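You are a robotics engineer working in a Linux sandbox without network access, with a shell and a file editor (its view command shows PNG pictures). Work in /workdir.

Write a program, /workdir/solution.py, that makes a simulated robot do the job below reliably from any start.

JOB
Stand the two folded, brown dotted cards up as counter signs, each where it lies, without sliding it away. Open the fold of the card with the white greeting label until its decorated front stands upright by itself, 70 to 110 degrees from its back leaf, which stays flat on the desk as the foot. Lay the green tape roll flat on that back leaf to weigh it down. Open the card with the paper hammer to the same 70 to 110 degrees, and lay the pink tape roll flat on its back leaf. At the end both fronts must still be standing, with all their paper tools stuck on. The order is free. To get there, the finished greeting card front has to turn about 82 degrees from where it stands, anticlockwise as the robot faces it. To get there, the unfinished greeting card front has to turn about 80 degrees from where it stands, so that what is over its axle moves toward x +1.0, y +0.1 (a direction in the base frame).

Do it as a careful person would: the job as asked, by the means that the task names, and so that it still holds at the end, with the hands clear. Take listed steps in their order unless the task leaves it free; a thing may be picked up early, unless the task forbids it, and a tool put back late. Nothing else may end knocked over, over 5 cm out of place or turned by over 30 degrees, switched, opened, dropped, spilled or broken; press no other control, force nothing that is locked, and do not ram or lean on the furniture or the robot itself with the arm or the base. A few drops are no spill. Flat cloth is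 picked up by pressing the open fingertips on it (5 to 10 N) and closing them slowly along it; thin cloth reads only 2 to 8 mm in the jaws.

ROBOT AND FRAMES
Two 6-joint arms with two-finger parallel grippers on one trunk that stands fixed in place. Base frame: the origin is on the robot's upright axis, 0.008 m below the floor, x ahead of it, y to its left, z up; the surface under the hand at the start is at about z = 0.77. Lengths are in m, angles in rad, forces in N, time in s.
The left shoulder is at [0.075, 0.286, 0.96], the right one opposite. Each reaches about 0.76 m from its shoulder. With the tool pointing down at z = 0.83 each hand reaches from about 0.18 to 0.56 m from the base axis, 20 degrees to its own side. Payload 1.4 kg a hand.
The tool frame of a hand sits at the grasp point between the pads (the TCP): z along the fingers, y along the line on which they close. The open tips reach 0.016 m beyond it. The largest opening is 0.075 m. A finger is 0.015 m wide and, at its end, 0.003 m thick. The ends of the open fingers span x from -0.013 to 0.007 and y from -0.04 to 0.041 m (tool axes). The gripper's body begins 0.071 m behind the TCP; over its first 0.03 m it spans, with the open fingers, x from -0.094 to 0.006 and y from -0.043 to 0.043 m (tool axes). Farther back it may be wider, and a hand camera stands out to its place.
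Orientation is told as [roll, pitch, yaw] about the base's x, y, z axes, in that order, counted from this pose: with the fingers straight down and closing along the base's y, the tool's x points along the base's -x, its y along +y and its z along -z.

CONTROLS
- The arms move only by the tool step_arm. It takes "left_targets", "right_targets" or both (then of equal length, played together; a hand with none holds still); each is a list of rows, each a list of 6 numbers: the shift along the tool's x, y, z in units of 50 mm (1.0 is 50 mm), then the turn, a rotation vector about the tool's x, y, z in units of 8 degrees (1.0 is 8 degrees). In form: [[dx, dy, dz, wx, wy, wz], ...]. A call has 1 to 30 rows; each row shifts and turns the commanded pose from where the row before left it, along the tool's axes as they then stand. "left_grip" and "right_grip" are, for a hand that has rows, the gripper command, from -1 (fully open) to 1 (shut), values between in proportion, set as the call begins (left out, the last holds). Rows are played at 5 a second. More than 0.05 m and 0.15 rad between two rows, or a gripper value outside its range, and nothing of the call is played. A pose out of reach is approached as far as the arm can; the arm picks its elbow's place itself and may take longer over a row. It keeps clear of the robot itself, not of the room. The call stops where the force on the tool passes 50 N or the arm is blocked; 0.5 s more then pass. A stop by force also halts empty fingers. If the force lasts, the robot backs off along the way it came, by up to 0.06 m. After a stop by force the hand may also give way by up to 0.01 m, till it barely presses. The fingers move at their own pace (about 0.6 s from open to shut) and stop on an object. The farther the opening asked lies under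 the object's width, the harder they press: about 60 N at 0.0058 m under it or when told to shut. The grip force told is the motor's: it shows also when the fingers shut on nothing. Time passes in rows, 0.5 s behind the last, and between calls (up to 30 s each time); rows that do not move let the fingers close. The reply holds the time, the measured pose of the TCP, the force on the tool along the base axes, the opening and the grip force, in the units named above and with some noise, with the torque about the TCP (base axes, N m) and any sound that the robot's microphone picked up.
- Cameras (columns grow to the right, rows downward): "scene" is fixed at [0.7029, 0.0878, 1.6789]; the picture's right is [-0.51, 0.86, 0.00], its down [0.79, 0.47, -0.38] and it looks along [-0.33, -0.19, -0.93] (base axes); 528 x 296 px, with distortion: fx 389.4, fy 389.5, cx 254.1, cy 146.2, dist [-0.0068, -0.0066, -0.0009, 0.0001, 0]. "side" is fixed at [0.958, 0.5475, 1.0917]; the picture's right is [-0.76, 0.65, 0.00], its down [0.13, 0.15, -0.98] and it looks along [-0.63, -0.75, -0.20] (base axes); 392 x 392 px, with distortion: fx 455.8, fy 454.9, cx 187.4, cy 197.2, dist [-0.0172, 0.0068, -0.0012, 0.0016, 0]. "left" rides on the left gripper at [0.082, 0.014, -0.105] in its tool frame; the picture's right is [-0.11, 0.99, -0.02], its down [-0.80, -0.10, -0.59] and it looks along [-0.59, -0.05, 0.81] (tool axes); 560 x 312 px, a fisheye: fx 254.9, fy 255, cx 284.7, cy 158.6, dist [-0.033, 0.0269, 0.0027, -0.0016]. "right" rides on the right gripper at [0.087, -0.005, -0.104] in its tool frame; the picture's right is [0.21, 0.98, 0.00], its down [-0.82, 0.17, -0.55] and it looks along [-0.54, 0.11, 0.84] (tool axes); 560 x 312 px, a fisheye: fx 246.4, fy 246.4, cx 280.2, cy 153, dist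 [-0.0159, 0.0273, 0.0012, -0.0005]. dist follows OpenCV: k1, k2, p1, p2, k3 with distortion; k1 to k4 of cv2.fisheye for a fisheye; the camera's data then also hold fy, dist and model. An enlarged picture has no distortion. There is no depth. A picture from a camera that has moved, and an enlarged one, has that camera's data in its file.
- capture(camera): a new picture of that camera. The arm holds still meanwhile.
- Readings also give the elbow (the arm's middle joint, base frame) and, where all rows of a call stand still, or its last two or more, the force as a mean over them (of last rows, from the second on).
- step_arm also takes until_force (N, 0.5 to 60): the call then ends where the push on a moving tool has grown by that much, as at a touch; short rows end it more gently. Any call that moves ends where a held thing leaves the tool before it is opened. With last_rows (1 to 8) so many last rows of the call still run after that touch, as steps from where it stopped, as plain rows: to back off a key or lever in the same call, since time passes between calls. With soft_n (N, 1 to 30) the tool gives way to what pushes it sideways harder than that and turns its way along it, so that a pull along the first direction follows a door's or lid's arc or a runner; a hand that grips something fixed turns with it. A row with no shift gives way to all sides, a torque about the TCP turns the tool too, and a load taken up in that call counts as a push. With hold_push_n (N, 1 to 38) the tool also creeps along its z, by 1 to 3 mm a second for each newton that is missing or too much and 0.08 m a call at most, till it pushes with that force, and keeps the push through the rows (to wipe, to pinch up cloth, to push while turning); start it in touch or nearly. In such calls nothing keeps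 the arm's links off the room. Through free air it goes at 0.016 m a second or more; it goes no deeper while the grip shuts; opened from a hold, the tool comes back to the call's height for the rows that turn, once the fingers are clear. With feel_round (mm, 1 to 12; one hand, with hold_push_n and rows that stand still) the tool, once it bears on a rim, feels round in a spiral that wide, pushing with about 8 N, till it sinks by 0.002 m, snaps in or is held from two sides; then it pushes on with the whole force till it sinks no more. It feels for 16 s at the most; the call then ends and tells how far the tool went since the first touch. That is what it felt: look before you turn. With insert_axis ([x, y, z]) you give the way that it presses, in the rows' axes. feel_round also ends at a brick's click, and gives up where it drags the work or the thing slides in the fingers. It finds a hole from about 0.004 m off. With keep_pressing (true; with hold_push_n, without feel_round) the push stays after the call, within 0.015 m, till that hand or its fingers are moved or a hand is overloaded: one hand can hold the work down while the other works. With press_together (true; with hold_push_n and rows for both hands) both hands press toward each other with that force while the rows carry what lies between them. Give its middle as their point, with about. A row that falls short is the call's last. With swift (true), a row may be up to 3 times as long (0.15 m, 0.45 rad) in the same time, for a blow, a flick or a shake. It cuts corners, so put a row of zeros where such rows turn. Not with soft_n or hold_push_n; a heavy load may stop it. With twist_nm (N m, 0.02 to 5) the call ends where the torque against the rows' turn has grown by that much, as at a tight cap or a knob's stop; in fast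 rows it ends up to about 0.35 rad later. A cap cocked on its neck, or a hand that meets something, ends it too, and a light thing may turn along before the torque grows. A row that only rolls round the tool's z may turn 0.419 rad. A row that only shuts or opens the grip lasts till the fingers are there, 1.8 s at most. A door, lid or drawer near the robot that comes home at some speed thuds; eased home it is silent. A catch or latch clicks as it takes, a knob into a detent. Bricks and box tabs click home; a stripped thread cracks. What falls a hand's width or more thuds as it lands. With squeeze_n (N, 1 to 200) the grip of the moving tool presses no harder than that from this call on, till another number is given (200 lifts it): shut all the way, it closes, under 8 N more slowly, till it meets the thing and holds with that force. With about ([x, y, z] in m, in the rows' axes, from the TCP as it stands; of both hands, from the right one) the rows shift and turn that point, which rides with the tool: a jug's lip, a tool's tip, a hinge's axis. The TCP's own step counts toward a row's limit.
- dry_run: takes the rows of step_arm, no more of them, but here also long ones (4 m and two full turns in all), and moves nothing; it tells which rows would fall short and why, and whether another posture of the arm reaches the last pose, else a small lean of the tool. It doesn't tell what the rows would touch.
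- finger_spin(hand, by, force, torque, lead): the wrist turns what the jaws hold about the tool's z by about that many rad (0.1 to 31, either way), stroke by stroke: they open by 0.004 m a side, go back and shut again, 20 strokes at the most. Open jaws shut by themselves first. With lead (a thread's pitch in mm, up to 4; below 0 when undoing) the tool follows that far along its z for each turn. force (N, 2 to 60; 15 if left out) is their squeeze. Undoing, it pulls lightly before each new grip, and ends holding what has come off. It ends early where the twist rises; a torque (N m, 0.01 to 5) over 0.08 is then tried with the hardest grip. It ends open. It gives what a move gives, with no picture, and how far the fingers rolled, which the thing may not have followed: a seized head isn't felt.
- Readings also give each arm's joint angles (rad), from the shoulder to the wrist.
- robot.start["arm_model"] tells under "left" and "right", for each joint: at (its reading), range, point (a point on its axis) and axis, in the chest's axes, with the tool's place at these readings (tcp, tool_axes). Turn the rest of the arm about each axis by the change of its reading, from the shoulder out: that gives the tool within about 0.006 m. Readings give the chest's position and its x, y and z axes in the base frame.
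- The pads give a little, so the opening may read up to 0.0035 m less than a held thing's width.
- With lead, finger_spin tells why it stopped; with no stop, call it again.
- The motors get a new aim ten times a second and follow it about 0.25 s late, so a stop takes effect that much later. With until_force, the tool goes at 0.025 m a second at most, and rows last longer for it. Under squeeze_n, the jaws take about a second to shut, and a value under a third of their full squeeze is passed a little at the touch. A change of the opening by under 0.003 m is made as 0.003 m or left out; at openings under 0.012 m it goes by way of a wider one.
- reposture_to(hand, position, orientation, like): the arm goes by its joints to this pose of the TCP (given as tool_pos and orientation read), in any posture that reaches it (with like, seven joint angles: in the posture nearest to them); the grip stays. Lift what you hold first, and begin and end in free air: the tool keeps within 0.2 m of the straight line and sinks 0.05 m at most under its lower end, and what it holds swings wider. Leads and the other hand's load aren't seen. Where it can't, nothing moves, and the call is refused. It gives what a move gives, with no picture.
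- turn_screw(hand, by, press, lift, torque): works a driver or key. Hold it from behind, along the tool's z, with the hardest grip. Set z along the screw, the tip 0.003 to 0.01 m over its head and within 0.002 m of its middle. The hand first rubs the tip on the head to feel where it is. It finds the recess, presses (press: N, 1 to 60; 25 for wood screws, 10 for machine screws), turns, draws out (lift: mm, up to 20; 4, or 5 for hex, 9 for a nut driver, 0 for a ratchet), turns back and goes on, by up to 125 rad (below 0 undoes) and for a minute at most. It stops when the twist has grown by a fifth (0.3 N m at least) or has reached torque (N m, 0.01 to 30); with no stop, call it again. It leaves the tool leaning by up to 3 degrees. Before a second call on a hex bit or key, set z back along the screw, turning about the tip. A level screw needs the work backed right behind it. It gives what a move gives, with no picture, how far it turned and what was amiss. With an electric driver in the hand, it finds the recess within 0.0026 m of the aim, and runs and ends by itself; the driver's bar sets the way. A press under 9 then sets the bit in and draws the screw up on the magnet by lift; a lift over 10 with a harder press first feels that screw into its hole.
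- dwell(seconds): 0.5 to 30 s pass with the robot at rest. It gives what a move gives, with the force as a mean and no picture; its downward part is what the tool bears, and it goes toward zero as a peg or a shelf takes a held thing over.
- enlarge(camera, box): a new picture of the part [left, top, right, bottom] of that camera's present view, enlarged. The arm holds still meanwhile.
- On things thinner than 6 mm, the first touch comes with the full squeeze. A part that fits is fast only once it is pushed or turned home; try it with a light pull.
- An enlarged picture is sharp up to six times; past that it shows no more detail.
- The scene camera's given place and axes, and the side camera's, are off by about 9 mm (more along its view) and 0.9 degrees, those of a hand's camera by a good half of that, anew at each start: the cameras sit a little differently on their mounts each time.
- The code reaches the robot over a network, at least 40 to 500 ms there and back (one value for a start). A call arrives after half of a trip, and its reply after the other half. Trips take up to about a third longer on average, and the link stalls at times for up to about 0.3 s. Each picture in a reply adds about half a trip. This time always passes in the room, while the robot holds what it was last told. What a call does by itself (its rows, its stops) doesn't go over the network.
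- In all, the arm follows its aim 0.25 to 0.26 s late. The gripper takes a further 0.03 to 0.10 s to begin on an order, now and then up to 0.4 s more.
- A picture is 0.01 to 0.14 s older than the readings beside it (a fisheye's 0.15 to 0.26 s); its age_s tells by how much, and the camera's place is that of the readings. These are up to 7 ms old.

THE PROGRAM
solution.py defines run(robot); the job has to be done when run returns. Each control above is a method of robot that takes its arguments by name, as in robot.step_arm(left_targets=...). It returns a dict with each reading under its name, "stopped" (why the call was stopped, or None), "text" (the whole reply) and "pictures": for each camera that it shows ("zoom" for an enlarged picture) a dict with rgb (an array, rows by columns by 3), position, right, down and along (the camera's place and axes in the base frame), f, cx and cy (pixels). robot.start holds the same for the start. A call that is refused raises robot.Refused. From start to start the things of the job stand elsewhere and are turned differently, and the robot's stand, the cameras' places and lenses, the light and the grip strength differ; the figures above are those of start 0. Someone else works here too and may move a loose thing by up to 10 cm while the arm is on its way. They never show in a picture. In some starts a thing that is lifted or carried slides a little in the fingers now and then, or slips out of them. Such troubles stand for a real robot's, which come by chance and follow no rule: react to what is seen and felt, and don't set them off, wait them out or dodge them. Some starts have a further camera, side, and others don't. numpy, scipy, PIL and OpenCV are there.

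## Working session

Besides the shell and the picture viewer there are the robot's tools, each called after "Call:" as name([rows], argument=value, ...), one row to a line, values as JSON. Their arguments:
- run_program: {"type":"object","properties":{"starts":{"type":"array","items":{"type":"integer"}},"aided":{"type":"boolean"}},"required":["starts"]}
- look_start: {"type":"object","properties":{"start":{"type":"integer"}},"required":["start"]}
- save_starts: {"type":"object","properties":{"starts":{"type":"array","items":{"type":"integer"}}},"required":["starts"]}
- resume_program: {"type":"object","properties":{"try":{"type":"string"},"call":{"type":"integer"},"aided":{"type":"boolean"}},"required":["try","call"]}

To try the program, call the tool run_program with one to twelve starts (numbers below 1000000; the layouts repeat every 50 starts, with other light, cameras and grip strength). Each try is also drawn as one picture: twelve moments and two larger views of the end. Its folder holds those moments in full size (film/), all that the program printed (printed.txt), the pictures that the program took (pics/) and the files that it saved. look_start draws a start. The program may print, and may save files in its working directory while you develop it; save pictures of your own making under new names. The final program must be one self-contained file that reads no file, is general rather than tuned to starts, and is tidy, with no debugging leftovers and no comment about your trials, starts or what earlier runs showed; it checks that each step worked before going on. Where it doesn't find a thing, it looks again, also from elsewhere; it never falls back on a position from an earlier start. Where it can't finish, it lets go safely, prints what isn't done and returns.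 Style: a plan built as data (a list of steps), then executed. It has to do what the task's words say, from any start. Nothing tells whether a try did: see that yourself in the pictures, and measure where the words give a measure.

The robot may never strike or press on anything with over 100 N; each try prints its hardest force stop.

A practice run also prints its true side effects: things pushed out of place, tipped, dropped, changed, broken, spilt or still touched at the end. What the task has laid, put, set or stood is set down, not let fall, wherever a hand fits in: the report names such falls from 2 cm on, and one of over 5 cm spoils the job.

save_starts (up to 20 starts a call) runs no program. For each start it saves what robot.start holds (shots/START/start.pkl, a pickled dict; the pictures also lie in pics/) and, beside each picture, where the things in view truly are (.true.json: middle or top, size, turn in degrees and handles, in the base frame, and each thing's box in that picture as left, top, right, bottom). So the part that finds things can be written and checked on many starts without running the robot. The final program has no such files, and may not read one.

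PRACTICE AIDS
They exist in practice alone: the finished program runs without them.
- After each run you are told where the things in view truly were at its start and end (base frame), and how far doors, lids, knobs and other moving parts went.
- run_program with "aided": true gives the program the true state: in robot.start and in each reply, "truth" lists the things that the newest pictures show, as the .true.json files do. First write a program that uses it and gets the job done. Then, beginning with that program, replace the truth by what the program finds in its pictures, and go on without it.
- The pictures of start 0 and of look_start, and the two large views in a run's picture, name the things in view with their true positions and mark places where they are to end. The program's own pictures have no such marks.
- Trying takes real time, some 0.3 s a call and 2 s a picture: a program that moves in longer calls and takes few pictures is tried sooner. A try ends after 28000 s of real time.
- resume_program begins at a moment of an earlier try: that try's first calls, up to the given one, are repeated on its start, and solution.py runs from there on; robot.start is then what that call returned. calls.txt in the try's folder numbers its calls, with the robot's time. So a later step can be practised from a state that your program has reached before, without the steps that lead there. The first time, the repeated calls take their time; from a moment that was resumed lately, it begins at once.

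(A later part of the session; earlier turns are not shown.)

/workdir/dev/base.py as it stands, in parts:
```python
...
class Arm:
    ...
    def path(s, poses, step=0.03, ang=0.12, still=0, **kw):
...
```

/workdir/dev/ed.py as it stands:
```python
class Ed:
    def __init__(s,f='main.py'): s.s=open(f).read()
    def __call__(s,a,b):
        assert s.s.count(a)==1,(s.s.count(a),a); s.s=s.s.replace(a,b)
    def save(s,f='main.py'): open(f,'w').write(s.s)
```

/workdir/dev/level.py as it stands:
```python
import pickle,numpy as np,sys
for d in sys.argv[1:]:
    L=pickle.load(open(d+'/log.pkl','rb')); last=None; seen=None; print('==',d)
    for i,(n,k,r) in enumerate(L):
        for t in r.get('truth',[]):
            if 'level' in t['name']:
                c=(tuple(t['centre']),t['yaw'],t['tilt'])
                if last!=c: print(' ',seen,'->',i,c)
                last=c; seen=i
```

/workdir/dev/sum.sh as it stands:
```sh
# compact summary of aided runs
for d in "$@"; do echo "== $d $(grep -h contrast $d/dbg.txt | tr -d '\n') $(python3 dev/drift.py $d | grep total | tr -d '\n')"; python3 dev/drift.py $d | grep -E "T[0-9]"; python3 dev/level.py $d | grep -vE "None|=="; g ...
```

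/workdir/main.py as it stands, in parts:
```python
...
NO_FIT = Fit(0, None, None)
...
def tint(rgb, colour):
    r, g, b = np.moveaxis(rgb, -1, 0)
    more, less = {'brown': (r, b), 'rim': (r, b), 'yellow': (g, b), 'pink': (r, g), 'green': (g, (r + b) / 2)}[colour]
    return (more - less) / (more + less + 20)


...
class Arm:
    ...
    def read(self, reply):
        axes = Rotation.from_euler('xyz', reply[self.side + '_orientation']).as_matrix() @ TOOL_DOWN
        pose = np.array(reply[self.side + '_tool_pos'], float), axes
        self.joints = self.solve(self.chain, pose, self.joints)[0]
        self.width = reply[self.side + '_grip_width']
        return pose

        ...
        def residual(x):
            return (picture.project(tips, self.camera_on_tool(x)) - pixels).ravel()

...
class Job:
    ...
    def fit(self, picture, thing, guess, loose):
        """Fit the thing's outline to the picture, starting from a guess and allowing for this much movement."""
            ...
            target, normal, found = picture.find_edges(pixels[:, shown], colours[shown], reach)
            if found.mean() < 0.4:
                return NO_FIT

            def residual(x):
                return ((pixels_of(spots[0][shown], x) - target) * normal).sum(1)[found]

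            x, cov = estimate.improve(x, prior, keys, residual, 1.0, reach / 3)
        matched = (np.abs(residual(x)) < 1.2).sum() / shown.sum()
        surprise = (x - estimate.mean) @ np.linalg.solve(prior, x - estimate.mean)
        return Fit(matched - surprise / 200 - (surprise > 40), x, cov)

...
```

Call:
run_program(starts=[101,104,108,109,111,112,113,114,116,117], aided=true)

```text
start 101: the program ran to its end; ended at 288 s after 134 calls; force stops 0; side effects: none; picture: runs/020_start101/film.png
truly, at the start (base frame, m): finished greeting card front middle [0.682, -0.009, 0.763], turned to 7.8 degrees (shut 0.0, open 120.0); green paper tape roll middle [0.475, 0.205, 0.763], turned -129.0 degrees; finished greeting card middle [0.681, -0.009, 0.756], turned -43.0 degrees; unfinished greeting card front middle [0.603, -0.201, 0.765], turned to 10.0 degrees (shut 0.0, open 120.0); pink paper tape roll middle [0.314, 0.066, 0.763], turned -128.0 degrees; unfinished greeting card middle [0.603, -0.2, 0.756], turned -120.0 degrees; happy birthday stamp block middle [0.304, -0.393, 0.769], turned -141.0 degrees; happy birthday cling stamp middle [0.304, -0.393, 0.758], turned -141.0 degrees; narrow white card scrap middle [0.225, -0.393, 0.755], turned -126.0 degrees; paper spirit level middle [0.534, -0.133, 0.756], turned -119.0 degrees; small dotted offcut middle [0.422, -0.414, 0.755], turned -96.0 degrees; blue paper pliers middle [0.566, -0.234, 0.769], turned -120.0 degrees; bone folder middle [0.505, -0.369, 0.758], turned -176.0 degrees; red paper screwdriver middle [0.595, -0.194, 0.768], turned -120.0 degrees; upper brown offcut middle [0.419, -0.466, 0.768], turned -89.0 degrees; grey paper spanner middle [0.608,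 -0.151, 0.77], turned -120.0 degrees
truly, at the end (base frame, m): finished greeting card front middle [0.72, 0.033, 0.808], turned to 95.0 degrees (shut 0.0, open 120.0); green paper tape roll middle [0.673, -0.013, 0.763], turned -153.0 degrees; finished greeting card middle [0.681, -0.009, 0.756], turned -43.0 degrees; unfinished greeting card front middle [0.651, -0.227, 0.808], turned to 93.3 degrees (shut 0.0, open 120.0); pink paper tape roll middle [0.597, -0.197, 0.763], turned 145.0 degrees; unfinished greeting card middle [0.603, -0.198, 0.756], turned -121.0 degrees; copper ink pad lid middle [0.208, -0.533, 0.77], turned to -0.0 degrees (shut 0.0, open 178.0); glue stick cap middle [0.157, -0.646, 0.83], turned -129.0 degrees; copper ink pad middle [0.208, -0.534, 0.762], turned -129.0 degrees; happy birthday stamp block middle [0.304, -0.393, 0.769], turned -141.0 degrees; narrow white card scrap middle [0.225, -0.393, 0.755], turned -126.0 degrees; happy birthday cling stamp middle [0.304, -0.393, 0.758], turned -141.0 degrees; glue stick middle [0.157, -0.646, 0.795], turned -129.0 degrees; double-sided tape roll middle [0.399, -0.49, 0.761], turned -154.0 degrees; upper brown offcut middle [0.419, -0.466, 0.768], turned -89.0 degrees; lower brown offcut middle [0.427, -0.492, 0.767], turned -75.0 degrees
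truly, parts that move: finished greeting card front turns from 0 (shut) to 120 (open) degrees: 7.8 at the start, 7.8 to 95.6 on the way, 95 at the end; unfinished greeting card front turns from 0 (shut) to 120 (open) degrees: 10 at the start, 10 to 94 on the way, 93.3 at the end; circle punch lever turns from 0 (shut) to 18 (open) degrees: -0 at the start, -0 to -0 on the way, -0 at the end; copper ink pad lid turns from 0 (shut) to 178 (open) degrees: -0 at the start, -0 to -0 on the way, -0 at the end

start 104: the program ran to its end; ended at 279 s after 133 calls; force stops 0; side effects: none; picture: runs/020_start104/film.png
truly, at the start (base frame, m): finished greeting card front middle [0.659, -0.075, 0.768], turned to 7.8 degrees (shut 0.0, open 120.0); green paper tape roll middle [0.443, 0.159, 0.768], turned 13.0 degrees; finished greeting card middle [0.659, -0.075, 0.76], turned -45.0 degrees; unfinished greeting card front middle [0.573, -0.264, 0.77], turned to 10.0 degrees (shut 0.0, open 120.0); pink paper tape roll middle [0.364, -0.089, 0.768], turned 50.0 degrees; unfinished greeting card middle [0.573, -0.263, 0.76], turned -123.0 degrees; paper spirit level middle [0.507, -0.193, 0.76], turned -121.0 degrees; happy birthday stamp block middle [0.243, -0.476, 0.774], turned -137.0 degrees; blue paper pliers middle [0.535, -0.296, 0.774], turned -123.0 degrees; narrow white card scrap middle [0.187, -0.44, 0.76], turned -128.0 degrees; happy birthday cling stamp middle [0.243, -0.476, 0.763], turned -137.0 degrees; small dotted offcut middle [0.383, -0.469, 0.76], turned -98.0 degrees; red paper screwdriver middle [0.565, -0.257, 0.773], turned -123.0 degrees; bone folder middle [0.468, -0.427, 0.763], turned -178.0 degrees; grey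 paper spanner middle [0.58, -0.214, 0.775], turned -123.0 degrees; lower brown offcut middle [0.363, -0.522, 0.772], turned -86.0 degrees
truly, at the end (base frame, m): finished greeting card front middle [0.698, -0.035, 0.813], turned to 93.3 degrees (shut 0.0, open 120.0); green paper tape roll middle [0.655, -0.082, 0.768], turned -9.0 degrees; finished greeting card middle [0.659, -0.075, 0.76], turned -45.0 degrees; unfinished greeting card front middle [0.621, -0.292, 0.813], turned to 94.1 degrees (shut 0.0, open 120.0); pink paper tape roll middle [0.57, -0.26, 0.768], turned -16.0 degrees; unfinished greeting card middle [0.573, -0.262, 0.76], turned -123.0 degrees; happy birthday stamp block middle [0.243, -0.476, 0.774], turned -137.0 degrees; happy birthday cling stamp middle [0.243, -0.476, 0.763], turned -137.0 degrees; copper ink pad lid middle [0.164, -0.58, 0.775], turned to -0.0 degrees (shut 0.0, open 178.0); copper ink pad middle [0.165, -0.58, 0.767], turned -131.0 degrees; narrow white card scrap middle [0.187, -0.44, 0.76], turned -128.0 degrees; glue stick cap middle [0.109, -0.69, 0.835], turned -131.0 degrees; lower brown offcut middle [0.363, -0.522, 0.772], turned -86.0 degrees; double-sided tape roll middle [0.352, -0.548, 0.766], turned -156.0 degrees; upper brown offcut middle [0.379, -0.552, 0.773], turned -59.0 degrees; small dotted offcut middle [0.383, -0.469, 0.76], turned -98.0 degrees
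truly, parts that move: finished greeting card front turns from 0 (shut) to 120 (open) degrees: 7.8 at the start, 7.8 to 94.2 on the way, 93.3 at the end; unfinished greeting card front turns from 0 (shut) to 120 (open) degrees: 10 at the start, 10 to 94.3 on the way, 94.1 at the end; copper ink pad lid turns from 0 (shut) to 178 (open) degrees: -0 at the start, -0 to -0 on the way, -0 at the end

start 108: the program ran to its end; ended at 275 s after 132 calls; force stops 0; side effects: none; picture: runs/020_start108/film.png
truly, at the start (base frame, m): finished greeting card front middle [0.57, 0.113, 0.766], turned to 7.8 degrees (shut 0.0, open 120.0); green paper tape roll middle [0.308, 0.097, 0.765], turned 169.0 degrees; finished greeting card middle [0.57, 0.113, 0.758], turned 1.0 degrees; unfinished greeting card front middle [0.648, -0.079, 0.768], turned to 10.0 degrees (shut 0.0, open 120.0); pink paper tape roll middle [0.245, -0.124, 0.765], turned 19.0 degrees; unfinished greeting card middle [0.647, -0.079, 0.758], turned -76.0 degrees; circle punch lever middle [0.472, 0.535, 0.802], turned to -0.0 degrees (shut 0.0, open 18.0); paper spirit level middle [0.55, -0.079, 0.758], turned -74.0 degrees; circle punch middle [0.473, 0.535, 0.776], turned -85.0 degrees; tag hole punch lever middle [0.463, 0.625, 0.802], turned to -0.0 degrees (shut 0.0, open 18.0); white tag scrap middle [0.472, 0.432, 0.758], turned -106.0 degrees; tag hole punch middle [0.464, 0.625, 0.776], turned -85.0 degrees; long-nosed paper pliers middle [0.517, 0.11, 0.767], turned 1.0 degrees; grey paper spanner middle [0.617, -0.04, 0.773], turned -76.0 degrees; red paper screwdriver middle [0.637, -0.08, 0.771], turned -76.0 degrees; paper clamp middle [0.562, 0.099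, 0.769], turned 1.0 degrees
truly, at the end (base frame, m): 
truly, parts that move: finished greeting card front turns from 0 (shut) to 120 (open) degrees: 7.8 at the start, 7.3 to 91.7 on the way, 91.6 at the end; unfinished greeting card front turns from 0 (shut) to 120 (open) degrees: 10 at the start, 10 to 93.2 on the way, 93.1 at the end; circle punch lever turns from 0 (shut) to 18 (open) degrees: -0 at the start, -0 to -0 on the way, -0 at the end; tag hole punch lever turns from 0 (shut) to 18 (open) degrees: -0 at the start, -0 to -0 on the way, -0 at the end; press crank turns from 0 (shut) to 360 (open) degrees: 0 at the start, 0 to 0 on the way, 0 at the end

start 109: the program ran to its end; ended at 280 s after 132 calls; force stops 0; side effects: none; picture: runs/020_start109/film.png
truly, at the start (base frame, m): finished greeting card front middle [0.541, 0.051, 0.775], turned to 7.8 degrees (shut 0.0, open 120.0); green paper tape roll middle [0.419, 0.112, 0.774], turned 16.0 degrees; finished greeting card middle [0.541, 0.051, 0.767], turned 2.0 degrees; unfinished greeting card front middle [0.621, -0.14, 0.777], turned to 10.0 degrees (shut 0.0, open 120.0); pink paper tape roll middle [0.274, -0.102, 0.774], turned 157.0 degrees; unfinished greeting card middle [0.62, -0.14, 0.767], turned -75.0 degrees; paper spirit level middle [0.524, -0.141, 0.767], turned -74.0 degrees; long-nosed paper pliers middle [0.489, 0.047, 0.776], turned 2.0 degrees; red paper screwdriver middle [0.611, -0.141, 0.78], turned -75.0 degrees; grey paper spanner middle [0.59, -0.101, 0.782], turned -75.0 degrees; blue paper pliers middle [0.619, -0.19, 0.781], turned -75.0 degrees; glued greeting label middle [0.535, 0.066, 0.773], turned 20.0 degrees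; paper hammer middle [0.61, -0.096, 0.778], turned -75.0 degrees; paper clamp middle [0.534, 0.037, 0.778], turned 2.0 degrees; white tag scrap middle [0.34, 0.384, 0.767], turned -78.0 degrees; glued yellow paper screwdriver middle [0.576, 0.065, 0.774], turned 2.0 degrees
truly, at the end (base frame, m): 
truly, parts that move: finished greeting card front turns from 0 (shut) to 120 (open) degrees: 7.8 at the start, 7.8 to 92.5 on the way, 88.1 at the end; unfinished greeting card front turns from 0 (shut) to 120 (open) degrees: 10 at the start, 10 to 94.8 on the way, 94.5 at the end; tag hole punch lever turns from 0 (shut) to 18 (open) degrees: -0 at the start, -0 to -0 on the way, -0 at the end; circle punch lever turns from 0 (shut) to 18 (open) degrees: -0 at the start, -0 to -0 on the way, -0 at the end; press crank turns from 0 (shut) to 360 (open) degrees: 0 at the start, 0 to 0 on the way, 0 at the end

start 111: the program ran to its end; ended at 306 s after 161 calls; force stops 0; side effects: none; picture: runs/020_start111/film.png
truly, at the start (base frame, m): finished greeting card front middle [0.499, 0.167, 0.778], turned to 7.8 degrees (shut 0.0, open 120.0); green paper tape roll middle [0.259, 0.212, 0.778], turned 170.0 degrees; finished greeting card middle [0.499, 0.167, 0.77], turned -1.0 degrees; unfinished greeting card front middle [0.569, -0.028, 0.78], turned to 10.0 degrees (shut 0.0, open 120.0); pink paper tape roll middle [0.201, -0.036, 0.778], turned 25.0 degrees; unfinished greeting card middle [0.568, -0.028, 0.77], turned -78.0 degrees; white tag scrap middle [0.339, 0.483, 0.77], turned -31.0 degrees; circle punch lever middle [0.418, 0.593, 0.814], turned to -0.0 degrees (shut 0.0, open 18.0); circle punch middle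 [0.419, 0.593, 0.788], turned -87.0 degrees; tag hole punch lever middle [0.413, 0.683, 0.814], turned to -0.0 degrees (shut 0.0, open 18.0); paper spirit level middle [0.472, -0.024, 0.77], turned -77.0 degrees; tag hole punch middle [0.414, 0.683, 0.788], turned -87.0 degrees; press crank middle [0.575, 0.551, 0.885], turned to 0.0 degrees (shut 0.0, open 360.0); red paper screwdriver middle [0.559, -0.029, 0.783], turned -78.0 degrees; grey paper spanner middle [0.54, 0.012, 0.785], turned -78.0 degrees; blue card panel middle [0.54, 0.394, 0.77], turned -91.0 degrees
truly, at the end (base frame, m): finished greeting card front middle [0.5, 0.219, 0.823], turned to 89.2 degrees (shut 0.0, open 120.0); green paper tape roll middle [0.502, 0.16, 0.778], turned 140.0 degrees; finished greeting card middle [0.499, 0.166, 0.77], turned -1.0 degrees; unfinished greeting card front middle [0.623, -0.016, 0.823], turned to 92.4 degrees (shut 0.0, open 120.0); pink paper tape roll middle [0.568, -0.027, 0.778], turned 34.0 degrees; unfinished greeting card middle [0.569, -0.027, 0.77], turned -79.0 degrees; white tag scrap middle [0.339, 0.483, 0.77], turned -31.0 degrees; circle punch lever middle [0.418, 0.593, 0.814], turned to -0.0 degrees (shut 0.0, open 18.0); narrow white card scrap middle [0.416, -0.424, 0.77], turned -84.0 degrees; circle punch middle [0.419, 0.593, 0.788], turned -87.0 degrees; tag hole punch lever middle [0.413, 0.683, 0.814], turned to -0.0 degrees (shut 0.0, open 18.0); tag hole punch middle [0.414, 0.683, 0.788], turned -87.0 degrees; copper ink pad lid middle [0.497, -0.54, 0.785], turned to -0.0 degrees (shut 0.0, open 178.0); copper ink pad middle [0.497, -0.54, 0.777], turned -87.0 degrees; happy birthday stamp block middle [0.482, -0.367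, 0.784], turned -60.0 degrees; wide white card scrap middle [0.439, -0.663, 0.77], turned -91.0 degrees
truly, parts that move: finished greeting card front turns from 0 (shut) to 120 (open) degrees: 7.8 at the start, 7.8 to 89.2 on the way, 89.2 at the end; unfinished greeting card front turns from 0 (shut) to 120 (open) degrees: 10 at the start, 10 to 92.7 on the way, 92.4 at the end; circle punch lever turns from 0 (shut) to 18 (open) degrees: -0 at the start, -0 to -0 on the way, -0 at the end; tag hole punch lever turns from 0 (shut) to 18 (open) degrees: -0 at the start, -0 to -0 on the way, -0 at the end; press crank turns from 0 (shut) to 360 (open) degrees: 0 at the start, 0 to 0 on the way, 0 at the end; copper ink pad lid turns from 0 (shut) to 178 (open) degrees: -0 at the start, -0 to -0 on the way, -0 at the end
weigh label card green roll - a thing is not where it was

start 112: the program ran to its end; ended at 259 s after 132 calls; force stops 0; side effects: none; picture: runs/020_start112/film.png
truly, at the start (base frame, m): finished greeting card front middle [0.508, 0.038, 0.778], turned to 7.8 degrees (shut 0.0, open 120.0); green paper tape roll middle [0.297, 0.134, 0.778], turned -173.0 degrees; finished greeting card middle [0.507, 0.037, 0.771], turned -6.0 degrees; unfinished greeting card front middle [0.558, -0.163, 0.78], turned to 10.0 degrees (shut 0.0, open 120.0); pink paper tape roll middle [0.341, -0.025, 0.778], turned 136.0 degrees; unfinished greeting card middle [0.557, -0.163, 0.771], turned -84.0 degrees; long-nosed paper pliers middle [0.455, 0.042, 0.78], turned -6.0 degrees; glued greeting label middle [0.503, 0.054, 0.777], turned 11.0 degrees; paper clamp middle [0.498, 0.025, 0.781], turned -6.0 degrees; paper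 spirit level middle [0.462, -0.149, 0.771], turned -82.0 degrees; glued yellow paper screwdriver middle [0.544, 0.046, 0.778], turned -6.0 degrees; red paper pliers middle [0.558, 0.019, 0.781], turned -6.0 degrees; grey paper spanner middle [0.533, -0.12, 0.785], turned -84.0 degrees; red paper screwdriver middle [0.548, -0.163, 0.784], turned -84.0 degrees; blue paper pliers middle [0.548, -0.213, 0.784], turned -84.0 degrees; white tag scrap middle [0.474, 0.349, 0.771], turned -50.0 degrees
truly, at the end (base frame, m): finished greeting card front middle [0.508, 0.09, 0.823], turned to 89.9 degrees (shut 0.0, open 120.0); green paper tape roll middle [0.502, 0.034, 0.778], turned -151.0 degrees; finished greeting card middle [0.503, 0.038, 0.771], turned -6.0 degrees; unfinished greeting card front middle [0.613, -0.165, 0.824], turned to 90.2 degrees (shut 0.0, open 120.0); pink paper tape roll middle [0.558, -0.172, 0.778], turned 100.0 degrees; unfinished greeting card middle [0.561, -0.172, 0.771], turned -82.0 degrees; circle punch lever middle [0.418, 0.463, 0.815], turned to -0.0 degrees (shut 0.0, open 18.0); narrow white card scrap middle [0.367, -0.542, 0.771], turned -89.0 degrees; circle punch middle [0.419, 0.462, 0.788], turned -130.0 degrees; happy birthday stamp block middle [0.438, -0.489, 0.784], turned -105.0 degrees; happy birthday cling stamp middle [0.438, -0.489, 0.773], turned -105.0 degrees; tag hole punch lever middle [0.473, 0.559, 0.815], turned to -0.0 degrees (shut 0.0, open 18.0); tag hole punch middle [0.474, 0.559, 0.788], turned -92.0 degrees; copper ink pad lid middle [0.436, -0.665, 0.786], turned to -0.0 degrees (shut 0.0, open 178.0); copper ink pad middle [0.437, -0.665, 0.777], turned -92.0 degrees; white tag scrap middle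 [0.474, 0.349, 0.771], turned -50.0 degrees
truly, parts that move: finished greeting card front turns from 0 (shut) to 120 (open) degrees: 7.8 at the start, 7.7 to 89.9 on the way, 89.9 at the end; unfinished greeting card front turns from 0 (shut) to 120 (open) degrees: 10 at the start, 10 to 91 on the way, 90.2 at the end; circle punch lever turns from 0 (shut) to 18 (open) degrees: -0 at the start, -0 to -0 on the way, -0 at the end; tag hole punch lever turns from 0 (shut) to 18 (open) degrees: -0 at the start, -0 to -0 on the way, -0 at the end; copper ink pad lid turns from 0 (shut) to 178 (open) degrees: -0 at the start, -0 to -0 on the way, -0 at the end

start 113: the program ran to its end; ended at 286 s after 132 calls; force stops 0; side effects: none; picture: runs/020_start113/film.png
truly, at the start (base frame, m): finished greeting card front middle [0.499, 0.181, 0.759], turned to 7.8 degrees (shut 0.0, open 120.0); green paper tape roll middle [0.3, 0.114, 0.759], turned -85.0 degrees; finished greeting card middle [0.499, 0.18, 0.752], turned 2.0 degrees; unfinished greeting card front middle [0.579, -0.01, 0.761], turned to 10.0 degrees (shut 0.0, open 120.0); pink paper tape roll middle [0.272, -0.162, 0.759], turned -158.0 degrees; unfinished greeting card middle [0.578, -0.01, 0.752], turned -75.0 degrees; long-nosed paper pliers middle [0.446, 0.177, 0.76], turned 2.0 degrees; paper clamp middle [0.491, 0.166, 0.762], turned 2.0 degrees; glued greeting label middle [0.492, 0.196, 0.758], turned 20.0 degrees; glued yellow paper screwdriver middle [0.534, 0.194, 0.758], turned 2.0 degrees; red paper pliers middle [0.551, 0.169, 0.762], turned 2.0 degrees; paper spirit level middle [0.482, -0.011, 0.752], turned -74.0 degrees; grey paper spanner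 middle [0.548, 0.028, 0.766], turned -75.0 degrees; paper hammer middle [0.567, 0.033, 0.762], turned -75.0 degrees; blue card panel middle [0.528, 0.41, 0.751], turned -88.0 degrees; red paper screwdriver middle [0.569, -0.012, 0.764], turned -75.0 degrees
truly, at the end (base frame, m): finished greeting card front middle [0.496, 0.234, 0.804], turned to 92.5 degrees (shut 0.0, open 120.0); green paper tape roll middle [0.502, 0.176, 0.759], turned -83.0 degrees; finished greeting card middle [0.5, 0.179, 0.752], turned 3.0 degrees; unfinished greeting card front middle [0.633, 0.004, 0.804], turned to 89.4 degrees (shut 0.0, open 120.0); pink paper tape roll middle [0.579, -0.006, 0.759], turned 138.0 degrees; unfinished greeting card middle [0.583, -0.009, 0.752], turned -75.0 degrees; white tag scrap middle [0.341, 0.497, 0.751], turned -56.0 degrees; circle punch lever middle [0.395, 0.601, 0.796], turned to -0.0 degrees (shut 0.0, open 18.0); circle punch middle [0.396, 0.601, 0.769], turned -84.0 degrees; tag hole punch lever middle [0.385, 0.691, 0.796], turned to -0.0 degrees (shut 0.0, open 18.0); narrow white card scrap middle [0.448, -0.414, 0.751], turned -81.0 degrees; tag hole punch middle [0.386, 0.691, 0.769], turned -84.0 degrees; copper ink pad lid middle [0.535, -0.525, 0.766], turned to -0.0 degrees (shut 0.0, open 178.0); long-nosed paper pliers middle [0.444, 0.232, 0.806], turned 3.0 degrees; happy birthday stamp block middle [0.502, -0.352, 0.765], turned -57.0 degrees; wide white card scrap middle [0.484, -0.652, 0.751], turned -88.0 degrees
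truly, parts that move: finished greeting card front turns from 0 (shut) to 120 (open) degrees: 7.8 at the start, 7.8 to 93.3 on the way, 92.5 at the end; unfinished greeting card front turns from 0 (shut) to 120 (open) degrees: 10 at the start, 10 to 89.5 on the way, 89.4 at the end; circle punch lever turns from 0 (shut) to 18 (open) degrees: -0 at the start, -0 to -0 on the way, -0 at the end; tag hole punch lever turns from 0 (shut) to 18 (open) degrees: -0 at the start, -0 to -0 on the way, -0 at the end; copper ink pad lid turns from 0 (shut) to 178 (open) degrees: -0 at the start, -0 to -0 on the way, -0 at the end

start 114: the program ran to its end; ended at 290 s after 141 calls; force stops 0; side effects: none; picture: runs/020_start114/film.png
truly, at the start (base frame, m): finished greeting card front middle [0.544, 0.078, 0.76], turned to 7.8 degrees (shut 0.0, open 120.0); green paper tape roll middle [0.334, 0.157, 0.76], turned -107.0 degrees; finished greeting card middle [0.544, 0.077, 0.752], turned -3.0 degrees; unfinished greeting card front middle [0.607, -0.12, 0.762], turned to 10.0 degrees (shut 0.0, open 120.0); pink paper tape roll middle [0.278, -0.135, 0.76], turned 135.0 degrees; unfinished greeting card middle [0.606, -0.12, 0.753], turned -80.0 degrees; circle punch lever middle [0.479, 0.506, 0.796], turned to -0.0 degrees (shut 0.0, open 18.0); paper spirit level middle [0.511, -0.112, 0.753], turned -79.0 degrees; circle punch middle [0.48, 0.506, 0.77], turned -89.0 degrees; tag hole punch lever middle [0.477, 0.596, 0.796], turned to -0.0 degrees (shut 0.0, open 18.0); white tag scrap middle [0.507, 0.413, 0.752], turned -141.0 degrees; tag hole punch middle [0.478, 0.596, 0.77], turned -89.0 degrees; grey paper spanner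 middle [0.579, -0.078, 0.767], turned -80.0 degrees; red paper screwdriver middle [0.597, -0.12, 0.765], turned -80.0 degrees; long-nosed paper pliers middle [0.492, 0.078, 0.761], turned -3.0 degrees; paper clamp middle [0.536, 0.064, 0.763], turned -3.0 degrees
truly, at the end (base frame, m): finished greeting card front middle [0.545, 0.132, 0.805], turned to 93.3 degrees (shut 0.0, open 120.0); green paper tape roll middle [0.543, 0.071, 0.76], turned -99.0 degrees; finished greeting card middle [0.543, 0.077, 0.752], turned -1.0 degrees; unfinished greeting card front middle [0.664, -0.109, 0.805], turned to 94.1 degrees (shut 0.0, open 120.0); pink paper tape roll middle [0.607, -0.12, 0.76], turned 77.0 degrees; unfinished greeting card middle [0.608, -0.119, 0.753], turned -80.0 degrees; circle punch lever middle [0.479, 0.506, 0.796], turned to -0.0 degrees (shut 0.0, open 18.0); narrow white card scrap middle [0.44, -0.51, 0.752], turned -86.0 degrees; circle punch middle [0.48, 0.506, 0.77], turned -89.0 degrees; tag hole punch middle [0.478, 0.596, 0.77], turned -89.0 degrees; white tag scrap middle [0.507, 0.413, 0.752], turned -141.0 degrees; happy birthday stamp block middle [0.536, -0.487, 0.766], turned -72.0 degrees; copper ink pad lid middle [0.516, -0.628, 0.767], turned to -0.0 degrees (shut 0.0, open 178.0); happy birthday cling stamp middle [0.536, -0.487, 0.755], turned -72.0 degrees; copper ink pad middle [0.517, -0.628, 0.759], turned -89.0 degrees; wide white card scrap middle [0.455, -0.75, 0.752], turned -93.0 degrees
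truly, parts that move: finished greeting card front turns from 0 (shut) to 120 (open) degrees: 7.8 at the start, 7.8 to 93.9 on the way, 93.3 at the end; unfinished greeting card front turns from 0 (shut) to 120 (open) degrees: 10 at the start, 9.9 to 94.2 on the way, 94.1 at the end; circle punch lever turns from 0 (shut) to 18 (open) degrees: -0 at the start, -0 to -0 on the way, -0 at the end; tag hole punch lever turns from 0 (shut) to 18 (open) degrees: -0 at the start, -0 to -0 on the way, -0 at the end; copper ink pad lid turns from 0 (shut) to 178 (open) degrees: -0 at the start, -0 to -0 on the way, -0 at the end
weigh label card green roll - a thing is not where it was

start 116: the program ran to its end; ended at 290 s after 134 calls; force stops 0; side effects: none; picture: runs/020_start116/film.png
truly, at the start (base frame, m): 
truly, at the end (base frame, m): 
truly, parts that move: finished greeting card front turns from 0 (shut) to 120 (open) degrees: 7.8 at the start, 7.5 to 91.9 on the way, 91.1 at the end; unfinished greeting card front turns from 0 (shut) to 120 (open) degrees: 10 at the start, 10 to 92.5 on the way, 91.4 at the end; circle punch lever turns from 0 (shut) to 18 (open) degrees: -0 at the start, -0 to -0 on the way, -0 at the end; tag hole punch lever turns from 0 (shut) to 18 (open) degrees: -0 at the start, -0 to -0 on the way, -0 at the end
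stand label card - the fold is too tight or too wide to be spread

start 117: the program ran to its end; ended at 258 s after 133 calls; force stops 0; side effects: none; picture: runs/020_start117/film.png
truly, at the start (base frame, m): finished greeting card front middle [0.541, 0.108, 0.775], turned to 7.8 degrees (shut 0.0, open 120.0); green paper tape roll middle [0.264, 0.028, 0.775], turned 70.0 degrees; finished greeting card middle [0.541, 0.107, 0.768], turned -3.0 degrees; unfinished greeting card front middle [0.605, -0.089, 0.777], turned to 10.0 degrees (shut 0.0, open 120.0); pink paper tape roll middle [0.302, -0.213, 0.775], turned 113.0 degrees; unfinished greeting card middle [0.604, -0.089, 0.768], turned -80.0 degrees; paper spirit level middle [0.508, -0.082, 0.768], turned -78.0 degrees; circle punch lever middle [0.473, 0.536, 0.812], turned to -0.0 degrees (shut 0.0, open 18.0); circle punch middle [0.474, 0.536, 0.785], turned -89.0 degrees; white tag scrap middle [0.478, 0.446, 0.768], turned -130.0 degrees; tag hole punch lever middle [0.471, 0.626, 0.812], turned to -0.0 degrees (shut 0.0, open 18.0); red paper screwdriver middle [0.594, -0.09, 0.781], turned -80.0 degrees; grey paper spanner middle [0.577, -0.048, 0.782], turned -80.0 degrees; tag hole punch middle [0.472, 0.626, 0.785], turned -89.0 degrees; blue paper pliers middle [0.598, -0.139, 0.781], turned -80.0 degrees; long-nosed paper pliers middle [0.488, 0.108, 0.777], turned -3.0 degrees
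truly, at the end (base frame, m): 
truly, parts that move: finished greeting card front turns from 0 (shut) to 120 (open) degrees: 7.8 at the start, 7.8 to 92 on the way, 91.8 at the end; unfinished greeting card front turns from 0 (shut) to 120 (open) degrees: 10 at the start, 10 to 91.9 on the way, 91.3 at the end; circle punch lever turns from 0 (shut) to 18 (open) degrees: -0 at the start, -0 to -0 on the way, -0 at the end; tag hole punch lever turns from 0 (shut) to 18 (open) degrees: -0 at the start, -0 to -0 on the way, -0 at the end
```

```bash
cd /workdir && sh dev/sum.sh runs/020* 2>&1 | cut -c1-175; grep "see label" runs/020_start116/dbg.txt | head -12 | cut -c1-150
```

```text
== runs/020_start101   contrast 1.45 yaw -25  contrast 2.94 yaw 48   total hammer 2 mm -0.5 deg open 93.3  total label 0 mm -0.4 deg open 95.0
== runs/020_start104   contrast 1.51 yaw -36  contrast 2.88 yaw 43   total hammer 1 mm 0.0 deg open 94.1  total label 0 mm 0.0 deg open 93.3
== runs/020_start108   contrast 1.45 yaw 15  contrast 2.78 yaw 93   total hammer 1 mm 0.0 deg open 93.1  total label 1 mm -0.6 deg open 91.6
== runs/020_start109   contrast 1.58 yaw 18  contrast 3.08 yaw 95   total hammer 1 mm 0.5 deg open 94.5  total label 8 mm 0.6 deg open 88.1
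== runs/020_start111   contrast 2.98 yaw 87  contrast 1.50 yaw 10   total hammer 1 mm 0.0 deg open 92.4  total label 0 mm 0.0 deg open 89.2
  #84 see green roll True 1.00/21/3M 6 [248.  165.5  22.2  14.8] | true [249. 153. 778.] tilt 0 desk 772.2
!! a thing is not where it was
== runs/020_start112   contrast 1.53 yaw 2  contrast 2.91 yaw 80   total hammer 8 mm 1.2 deg open 90.2  total label 5 mm 0.5 deg open 89.9
== runs/020_start113   contrast 1.55 yaw 16  contrast 3.38 yaw 95   total hammer 5 mm -0.5 deg open 89.4  total label 1 mm 1.1 deg open 92.5
== runs/020_start114   contrast 1.49 yaw 8  contrast 2.67 yaw 86   total hammer 2 mm 0.0 deg open 94.1  total label 2 mm 1.2 deg open 93.3
  #84 see green roll True 1.00/36/3M 6 [316.2 245.4  21.9  14.8] | true [315. 242. 760.] tilt 0 desk 754.4
!! a thing is not where it was
== runs/020_start116   contrast 2.99 yaw 79  contrast 1.60 yaw 2   total hammer 1 mm 0.0 deg open 91.4  total label 3 mm -0.6 deg open 91.1
  #52 see label card True 0.95/80/3M 2 xy [590.5 139.6] yaw 82.6 open 4.9 size [150.5 105.6] | true [601. 141. 755.] yaw 82.0 open 7.8 desk 757.6
!! the fold is too tight or too wide to be spread
== runs/020_start117   contrast 1.52 yaw 8  contrast 2.91 yaw 86   total hammer 1 mm 0.0 deg open 91.3  total label 0 mm -0.6 deg open 91.8
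  #3 see label card True 1.00/95/4 2 xy [611.7 129.8] yaw 79.4 open 8.0 size [149.3 104.8] | true [601. 141. 755.] yaw 82.0 open 7.8 desk 764.7
  #7 see label card True 0.96/81/11 2 xy [612.7 137.7] yaw 80.2 open 7.5 size [150.  104.9] | true [601. 141. 755.] yaw 82.0 open 7.8 desk 759.9
  #11 see label card True 0.97/102/3 2 xy [599.4 140.1] yaw 82.9 open 7.9 size [149.7 105.1] | true [601. 141. 755.] yaw 82.0 open 7.8 desk 753.6
  #15 see label card True 0.93/95/3 2 xy [598.3 135.7] yaw 82.4 open 8.0 size [149.9 105.4] | true [601. 141. 755.] yaw 82.0 open 7.8 desk 757.9
  #52 see label card True 0.95/80/3M 2 xy [590.5 139.6] yaw 82.6 open 4.9 size [150.5 105.6] | true [601. 141. 755.] yaw 82.0 open 7.8 desk 757.6
  #54 see label card True 0.94/67/1 2 xy [590.9 138.8] yaw 82.6 open 5.3 size [150.7 105.6] | true [601. 141. 755.] yaw 82.0 open 7.8 desk 757.7
  #57 see label card True 0.91/47/22 10 xy [589.1 139.7] yaw 82.3 open 7.8 size [150.5 106.2] | true [601. 141. 755.] yaw 82.0 open 7.8 desk 758.3
  #59 see label card True 0.89/47/1 2 xy [588.6 139.5] yaw 82.2 open 8.0 size [150.5 106.2] | true [601. 141. 755.] yaw 82.0 open 7.8 desk 758.4
  #61 see label card True 0.89/45/0 2 xy [588.6 139.5] yaw 82.1 open 8.0 size [150.5 106.2] | true [601. 141. 755.] yaw 82.0 open 7.8 desk 758.4
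  #69 see label card True 1.00/82/2 2 xy [595.2 136.4] yaw 82.3 open 51.9 size [150.4 106.1] | true [602. 141. 755.] yaw 82.0 open 52.2 desk 758.6
  #72 see label card True 1.00/84/2 2 xy [596.2 138. ] yaw 82.3 open 51.9 size [150.5 106.2] | true [602. 141. 755.] yaw 82.0 open 52.2 desk 758.7
  #80 see label card True 1.00/72/0 2 xy [597.6 136.1] yaw 82.1 open 90.7 size [150.5 106.1] | true [603. 139. 755.] yaw 81.4 open 91.1 desk 758.7
```

```bash
cd /workdir && python3 dev/bench.py main.py runs/020_start116 | grep -E "^#(5[0-9]|6[01]) " ; python3 - <<'E'
import cv2,numpy as np
cv2.imwrite('m.png',np.hstack([cv2.imread('/tmp/b_020_start116_%d.png'%n) for n in (52,54,57)]))
E
```

```text
#50 h True 1.00/2 open 92.3 (92.5) size 147.8 105.3 desk 2.1
#52 l True 0.83/12 open 7.8 (7.8) size 150.1 105.4 desk 3.3
#54 l True 0.82/2 open 7.4 (7.8) size 150.2 105.4 desk 3.6
#57 l True 0.92/4 open 7.9 (7.8) size 150.3 105.6 desk 4.5
#59 l True 0.89/0 open 8.1 (7.8) size 150.3 105.5 desk 4.6
#61 l True 0.89/0 open 8.1 (7.8) size 150.2 105.5 desk 4.7
```

View /workdir/m.png

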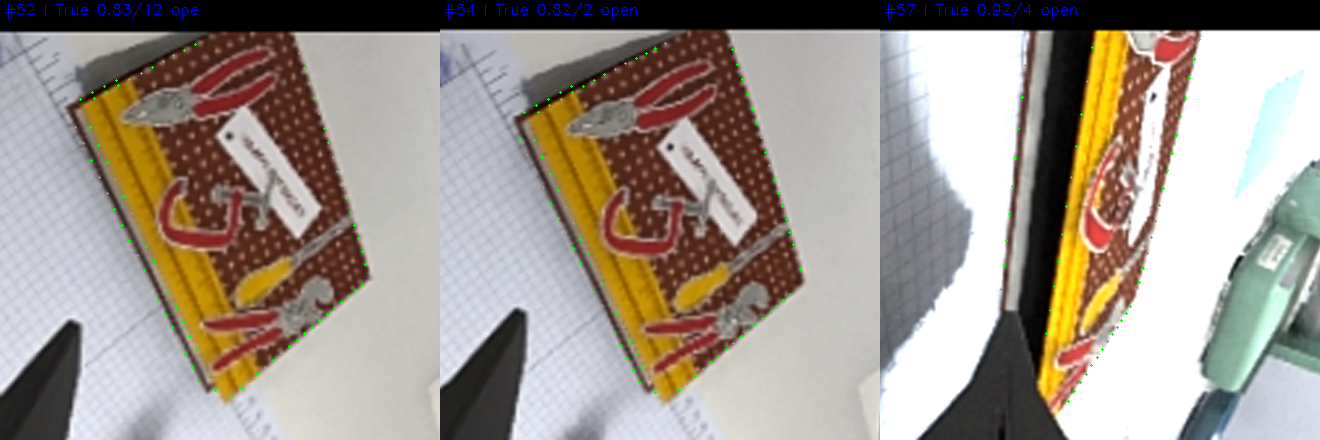

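```bash
cd /workdir && python3 - <<'E'
import sys; sys.path.insert(0,'dev')
from ed import Ed
r=Ed()
r("    return (more - less) / (more + less + 20)","    return (more - less) / (more + less + 20) / (4 if colour == 'yellow' else 1)")
r.save('/tmp/v12.py')
r("np.maximum(strength[:, i - 2], strength[:, i - 4])","np.maximum(strength[:, i - 2], strength[:, i - 4] * (colours[:, None] != 'yellow'))")
r.save('/tmp/v13.py')
E
for v in main.py /tmp/v12.py /tmp/v13.py; do echo $v; python3 dev/bench.py $v runs/020_start116 runs/012_start3 runs/014_start13 runs/016_start15 | grep -E "early|#5[24] l" | cut -c1-150; done
```

```text
main.py
#52 l True 0.83/12 open 7.8 (7.8) size 150.1 105.4 desk 3.3
#54 l True 0.82/2 open 7.4 (7.8) size 150.2 105.4 desk 3.6
runs/012_start3 early [ 0.  -3.  -0.2 -1.8 -0.2 -0.4  0.1 -0.2]
runs/014_start13 early [-0.9 -3.2 -0.4 -1.5 -0.3 -0.3  0.   0.1]
#52 l True 0.97/3 open 8.1 (7.8) size 149.5 105.1 desk 1.9
runs/016_start15 early [-0.2 -2.9 -0.4 -1.7 -0.4 -0.3 -0.  -0.1]
4 runs 117 looks; fail 0 moved 0.0 matched 0.9705 <.9: 16 surprise 2.31 rms open: early 1.09 shut 0.21 open 0.21
/tmp/v12.py
#52 l True 0.99/12 open 8.1 (7.8) size 150.3 105.5 desk 2.6
#54 l True 1.00/0 open 8.2 (7.8) size 150.3 105.5 desk 2.6
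runs/014_start13 early [-1.   0.4 -0.   0.2 -0.   0.3  0.2  0.3]
#52 l True 0.99/2 open 8.2 (7.8) size 149.4 104.8 desk 0.6
4 runs 117 looks; fail 0 moved 0.0 matched 0.9755 <.9: 9 surprise 1.81 rms open: early 0.29 shut 0.25 open 0.28
/tmp/v13.py
#52 l True 0.98/12 open 8.1 (7.8) size 150.3 105.5 desk 2.6
#54 l True 1.00/0 open 8.2 (7.8) size 150.3 105.5 desk 2.6
runs/014_start13 early [-1.   0.5 -0.   0.2 -0.   0.3  0.2  0.3]
#52 l True 0.97/2 open 8.2 (7.8) size 149.3 104.8 desk 0.6
4 runs 117 looks; fail 0 moved 0.0 matched 0.9735 <.9: 9 surprise 1.81 rms open: early 0.29 shut 0.25 open 0.29
```

```bash
cd /workdir && python3 - <<'E'
import sys; sys.path.insert(0,'dev')
from ed import Ed
r=Ed('/tmp/v12.py')
r("def tint(rgb, colour):\n",'def tint(rgb, colour):\n    """How strongly pixels show a colour, with the vivid yellow scaled down to the others."""\n')
r.save()
E
python3 dev/bench.py main.py | cut -c1-170; python3 dev/first.py main.py
```

```text
006_start3 fail 3 moved 0 min 0.89 shut err 0.4 size err 0.6 True
007_start4 fail 0 moved 1 min 0.95 shut err 0.4 size err 0.9 True
008_start19 fail 0 moved 0 min 0.85 shut err 0.8 size err 0.5 True
008_start3 fail 1 moved 0 min 0.74 shut err 0.4 size err 0.8 True
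runs/012_start4 early [-2.   0.2  0.1  0.3 -0.1  0.3  0.2  0.3]
runs/014_start13 early [-1.   0.4 -0.   0.2 -0.   0.3  0.2  0.3]
016_start66 fail 0 moved 0 min 0.87 shut err 0.4 size err 1.7 True
017_start66 fail 0 moved 1 min 0.80 shut err 0.3 size err 1.0 True
runs/019_start57 early [-4.   0.1 -1.2 -0.1 -0.4  0.1 -0.3  0.1  0. ]
019_start57 fail 0 moved 1 min 0.86 shut err 0.3 size err 0.9 True
runs/020_start101 early [-1.2  0.6 -0.   0.4 -0.4  0.2 -0.1  0.1]
runs/020_start104 early [-0.3  0.9 -0.1  0.4 -0.4  0.3 -0.2  0.1]
runs/020_start108 early [ 0.  -1.3 -0.1 -0.1 -0.   0.2  0.1  0.1]
runs/020_start113 early [-3.5  0.  -0.2  0.2  0.   0.2  0.3  0.4]
020_start116 fail 0 moved 0 min 0.89 shut err 0.4 size err 1.3 True
depth err 0.06 +- 0.34 max 1.3 max surprise [18. 18. 19. 22. 25. 34.] calib [29. 32. 35. 38. 39. 42.] [0.94 0.94 0.95 0.95 0.95]
53 runs 1814 looks; fail 4 moved 3.0 matched 0.9747 <.9: 117 surprise 1.69 rms open: early 0.38 shut 0.22 open 0.35
fail 0 matched 0.969 <.9 19 open rms first 0.54 second 0.22 len rms 0.56
```

```bash
cd /workdir && python3 dev/bench.py main.py runs/008_start3 | grep -E -B1 -A1 "False|True 0\.[78]" | cut -c1-120;  python3 dev/bench.py dev/main_v7.py runs/008_start3 | grep -E "False|True 0\.[78]" | cut -c1-120
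```

```text
#63 l True 0.92/0 open 8.1 (7.8) size 149.6 105.1 desk 1.5
#68 l False 0.59/5 open 36.8 (39.8) size 149.6 105.1 desk 1.5
#71 l True 0.74/4 open 40.3 (39.8) size 149.6 104.9 desk 1.3
#82 l True 1.00/13 open 73.9 (73.9) size 149.5 104.9 desk 1.7
#11 l True 0.82/5 open 6.1 (7.8) size 150.4 105.5 desk -1.5
```

```bash
cd /workdir && python3 dev/bench.py dev/main_v7.py runs/008_start3 | grep -E "^#(68|71)"; python3 - <<'E'
import cv2,numpy as np
cv2.imwrite('m.png',np.hstack([cv2.imread('/tmp/b_008_start3_%d.png'%n) for n in (68,71)]))
E
```

```text
#68 l True 0.97/5 open 39.9 (39.8) size 149.8 105.4 desk 2.4
#71 l True 1.00/0 open 39.8 (39.8) size 149.8 105.4 desk 2.4
```

View /workdir/m.png

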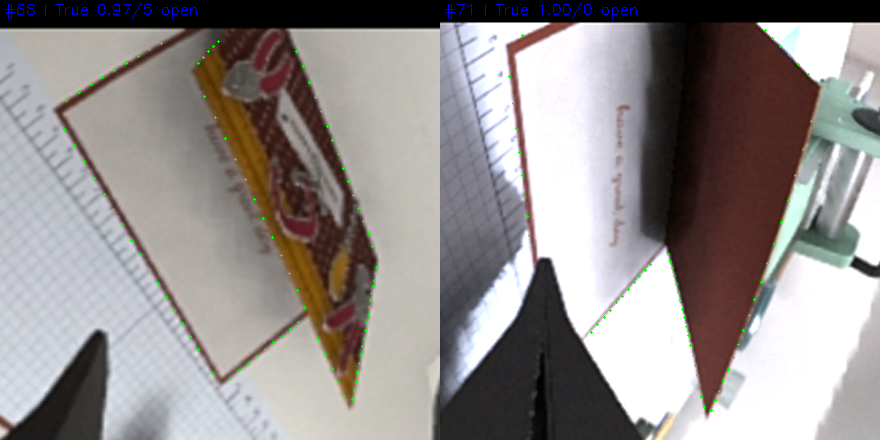

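```bash
cd /workdir && python3 - <<'E'
s=open('main.py').read()
s=s.replace("        matched = (np.abs(residual(x))","        if 30<np.degrees(guess[3])<50 and reach==2: print('guess %.1f -> %.1f'%(np.degrees(guess[3]),np.degrees(x[own][3])), {str(c):(int((colours[shown]==c).sum()),int(found[colours[shown]==c].sum()),int((np.abs(residual(x))<1.2)[colours[shown][found]==c].sum())) for c in set(colours)})\n        matched = (np.abs(residual(x))")
open('/tmp/v14.py','w').write(s)
E
python3 -u dev/bench.py /tmp/v14.py runs/008_start3 | grep guess | head -12;  python3 - <<'E'
import cv2,numpy as np
cv2.imwrite('m.png',np.hstack([cv2.imread('/tmp/b_008_start3_%d.png'%n) for n in (68,71)]))
E
```

```text
guess 42.3 -> 45.6 {'yellow': (19, 19, 19), 'brown': (34, 34, 34), 'rim': (42, 42, 42)}
guess 42.3 -> 45.6 {'yellow': (19, 19, 19), 'brown': (34, 34, 34), 'rim': (42, 42, 42)}
guess 45.6 -> 45.5 {'brown': (36, 36, 35), 'rim': (18, 17, 16)}
guess 45.6 -> 45.1 {'brown': (36, 36, 35), 'rim': (18, 17, 16)}
guess 36.8 -> 29.3 {'yellow': (22, 0, 0), 'brown': (36, 24, 21), 'rim': (33, 33, 33)}
guess 36.8 -> 29.4 {'yellow': (22, 0, 0), 'brown': (37, 25, 22), 'rim': (33, 30, 29)}
guess 46.0 -> 42.7 {'yellow': (22, 19, 19), 'brown': (36, 16, 16), 'rim': (40, 21, 21)}
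guess 46.0 -> 41.6 {'yellow': (22, 20, 20), 'brown': (36, 25, 20), 'rim': (38, 22, 22)}
guess 36.8 -> 40.3 {'brown': (42, 36, 32), 'rim': (23, 17, 16)}
guess 36.8 -> 40.3 {'brown': (42, 36, 31), 'rim': (23, 18, 17)}
guess 42.0 -> 40.0 {'brown': (40, 40, 34), 'rim': (21, 14, 9)}
guess 42.0 -> 40.0 {'brown': (40, 40, 35), 'rim': (21, 14, 9)}
```

View /workdir/m.png

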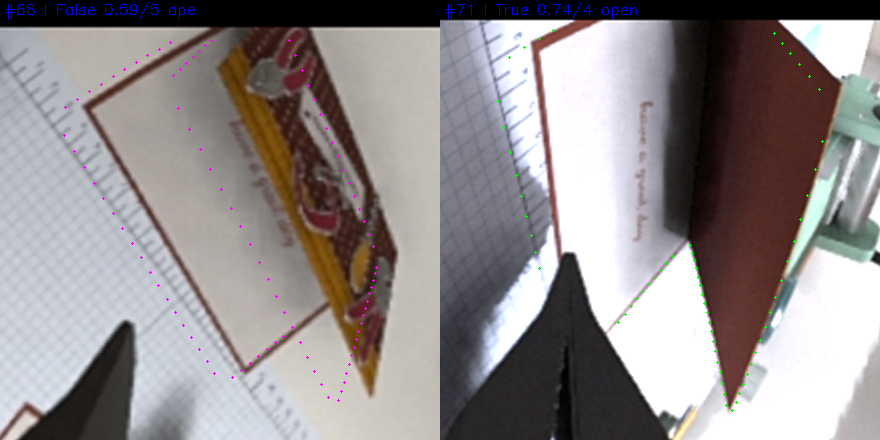

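```bash
cd /workdir && python3 - <<'E'
import sys; sys.path.insert(0,'dev')
from ed import Ed
r=Ed()
r("def fit(self, picture, thing, guess, loose):","def fit(self, picture, thing, guess, loose, search=NARROW):")
r("for reach in (9, 7, 5, 3, 2, 2) if thing.known else (20, 14, 9, 7, 5, 3, 2, 2):","for reach in search:")
r("(reach > 9)","(reach > NARROW[0])")
r("PRESS = 0.007 ","NARROW = 9, 7, 5, 3, 2, 2    # pixels searched across an outline in the rounds of a fit\nWIDE = 20, 14, *NARROW\nPRESS = 0.007 ")
r("""            nudged, moved = (self.fit(picture, thing, guess, loose) for loose in (thing.NUDGED, thing.MOVED))
            best = max(best, moved if moved.quality > nudged.quality + 0.2 else nudged, key=lambda fit: fit.quality)
""","""            nudged = self.fit(picture, thing, guess, thing.NUDGED) if thing.known else NO_FIT
            moved = best_of(self.fit(picture, thing, guess, thing.MOVED, search) for search in (NARROW, WIDE))
            best = best_of([best, moved if moved.quality > nudged.quality + 0.2 else nudged])
""")
r("""def mean_over(field""","""def best_of(fits):
    return max(fits, key=lambda fit: fit.quality)


def mean_over(field""")
r.save()
E
python3 dev/bench.py main.py | cut -c1-170; python3 dev/first.py main.py
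```

```text
006_start3 fail 3 moved 1 min 0.89 shut err 0.4 size err 0.6 True
007_start1 fail 0 moved 2 min 0.91 shut err 0.4 size err 1.0 True
007_start4 fail 0 moved 1 min 0.94 shut err 0.4 size err 0.9 True
008_start19 fail 0 moved 0 min 0.85 shut err 0.8 size err 0.5 True
008_start3 fail 0 moved 1 min 0.90 shut err 0.4 size err 0.8 True
008_start4 fail 0 moved 1 min 0.94 shut err 0.4 size err 0.6 True
runs/014_start13 early [-1.   0.4 -0.   0.2 -0.   0.3  0.2  0.3]
016_start51 fail 0 moved 1 min 0.91 shut err 0.3 size err 0.4 True
016_start58 fail 0 moved 1 min 0.86 shut err 0.2 size err 0.5 True
016_start66 fail 0 moved 2 min 0.87 shut err 0.4 size err 1.8 True
017_start66 fail 0 moved 4 min 0.87 shut err 0.6 size err 1.5 True
019_start55 fail 0 moved 1 min 0.83 shut err 0.4 size err 0.5 True
runs/019_start57 early [-0.7  0.8 -0.3  0.1 -0.2  0.1 -0.2  0.1 -0. ]
runs/020_start101 early [-1.2  0.6 -0.   0.4 -0.3  0.2 -0.   0.2]
020_start101 fail 0 moved 1 min 0.86 shut err 0.4 size err 0.7 True
runs/020_start104 early [-0.3  0.9 -0.1  0.4 -0.4  0.3 -0.2  0.1]
runs/020_start108 early [ 0.  -1.3 -0.1 -0.1 -0.1  0.2  0.1  0.1]
020_start116 fail 0 moved 0 min 0.89 shut err 0.4 size err 1.4 True
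depth err 0.06 +- 0.34 max 1.2 max surprise [18. 19. 19. 22. 25. 34.] calib [28. 28. 29. 30. 35. 36.] [0.94 0.95 0.95 0.96 0.96]
53 runs 1814 looks; fail 3 moved 16.0 matched 0.9752 <.9: 115 surprise 1.63 rms open: early 0.26 shut 0.22 open 0.34
fail 0 matched 0.970 <.9 18 open rms first 0.40 second 0.21 len rms 0.56
```

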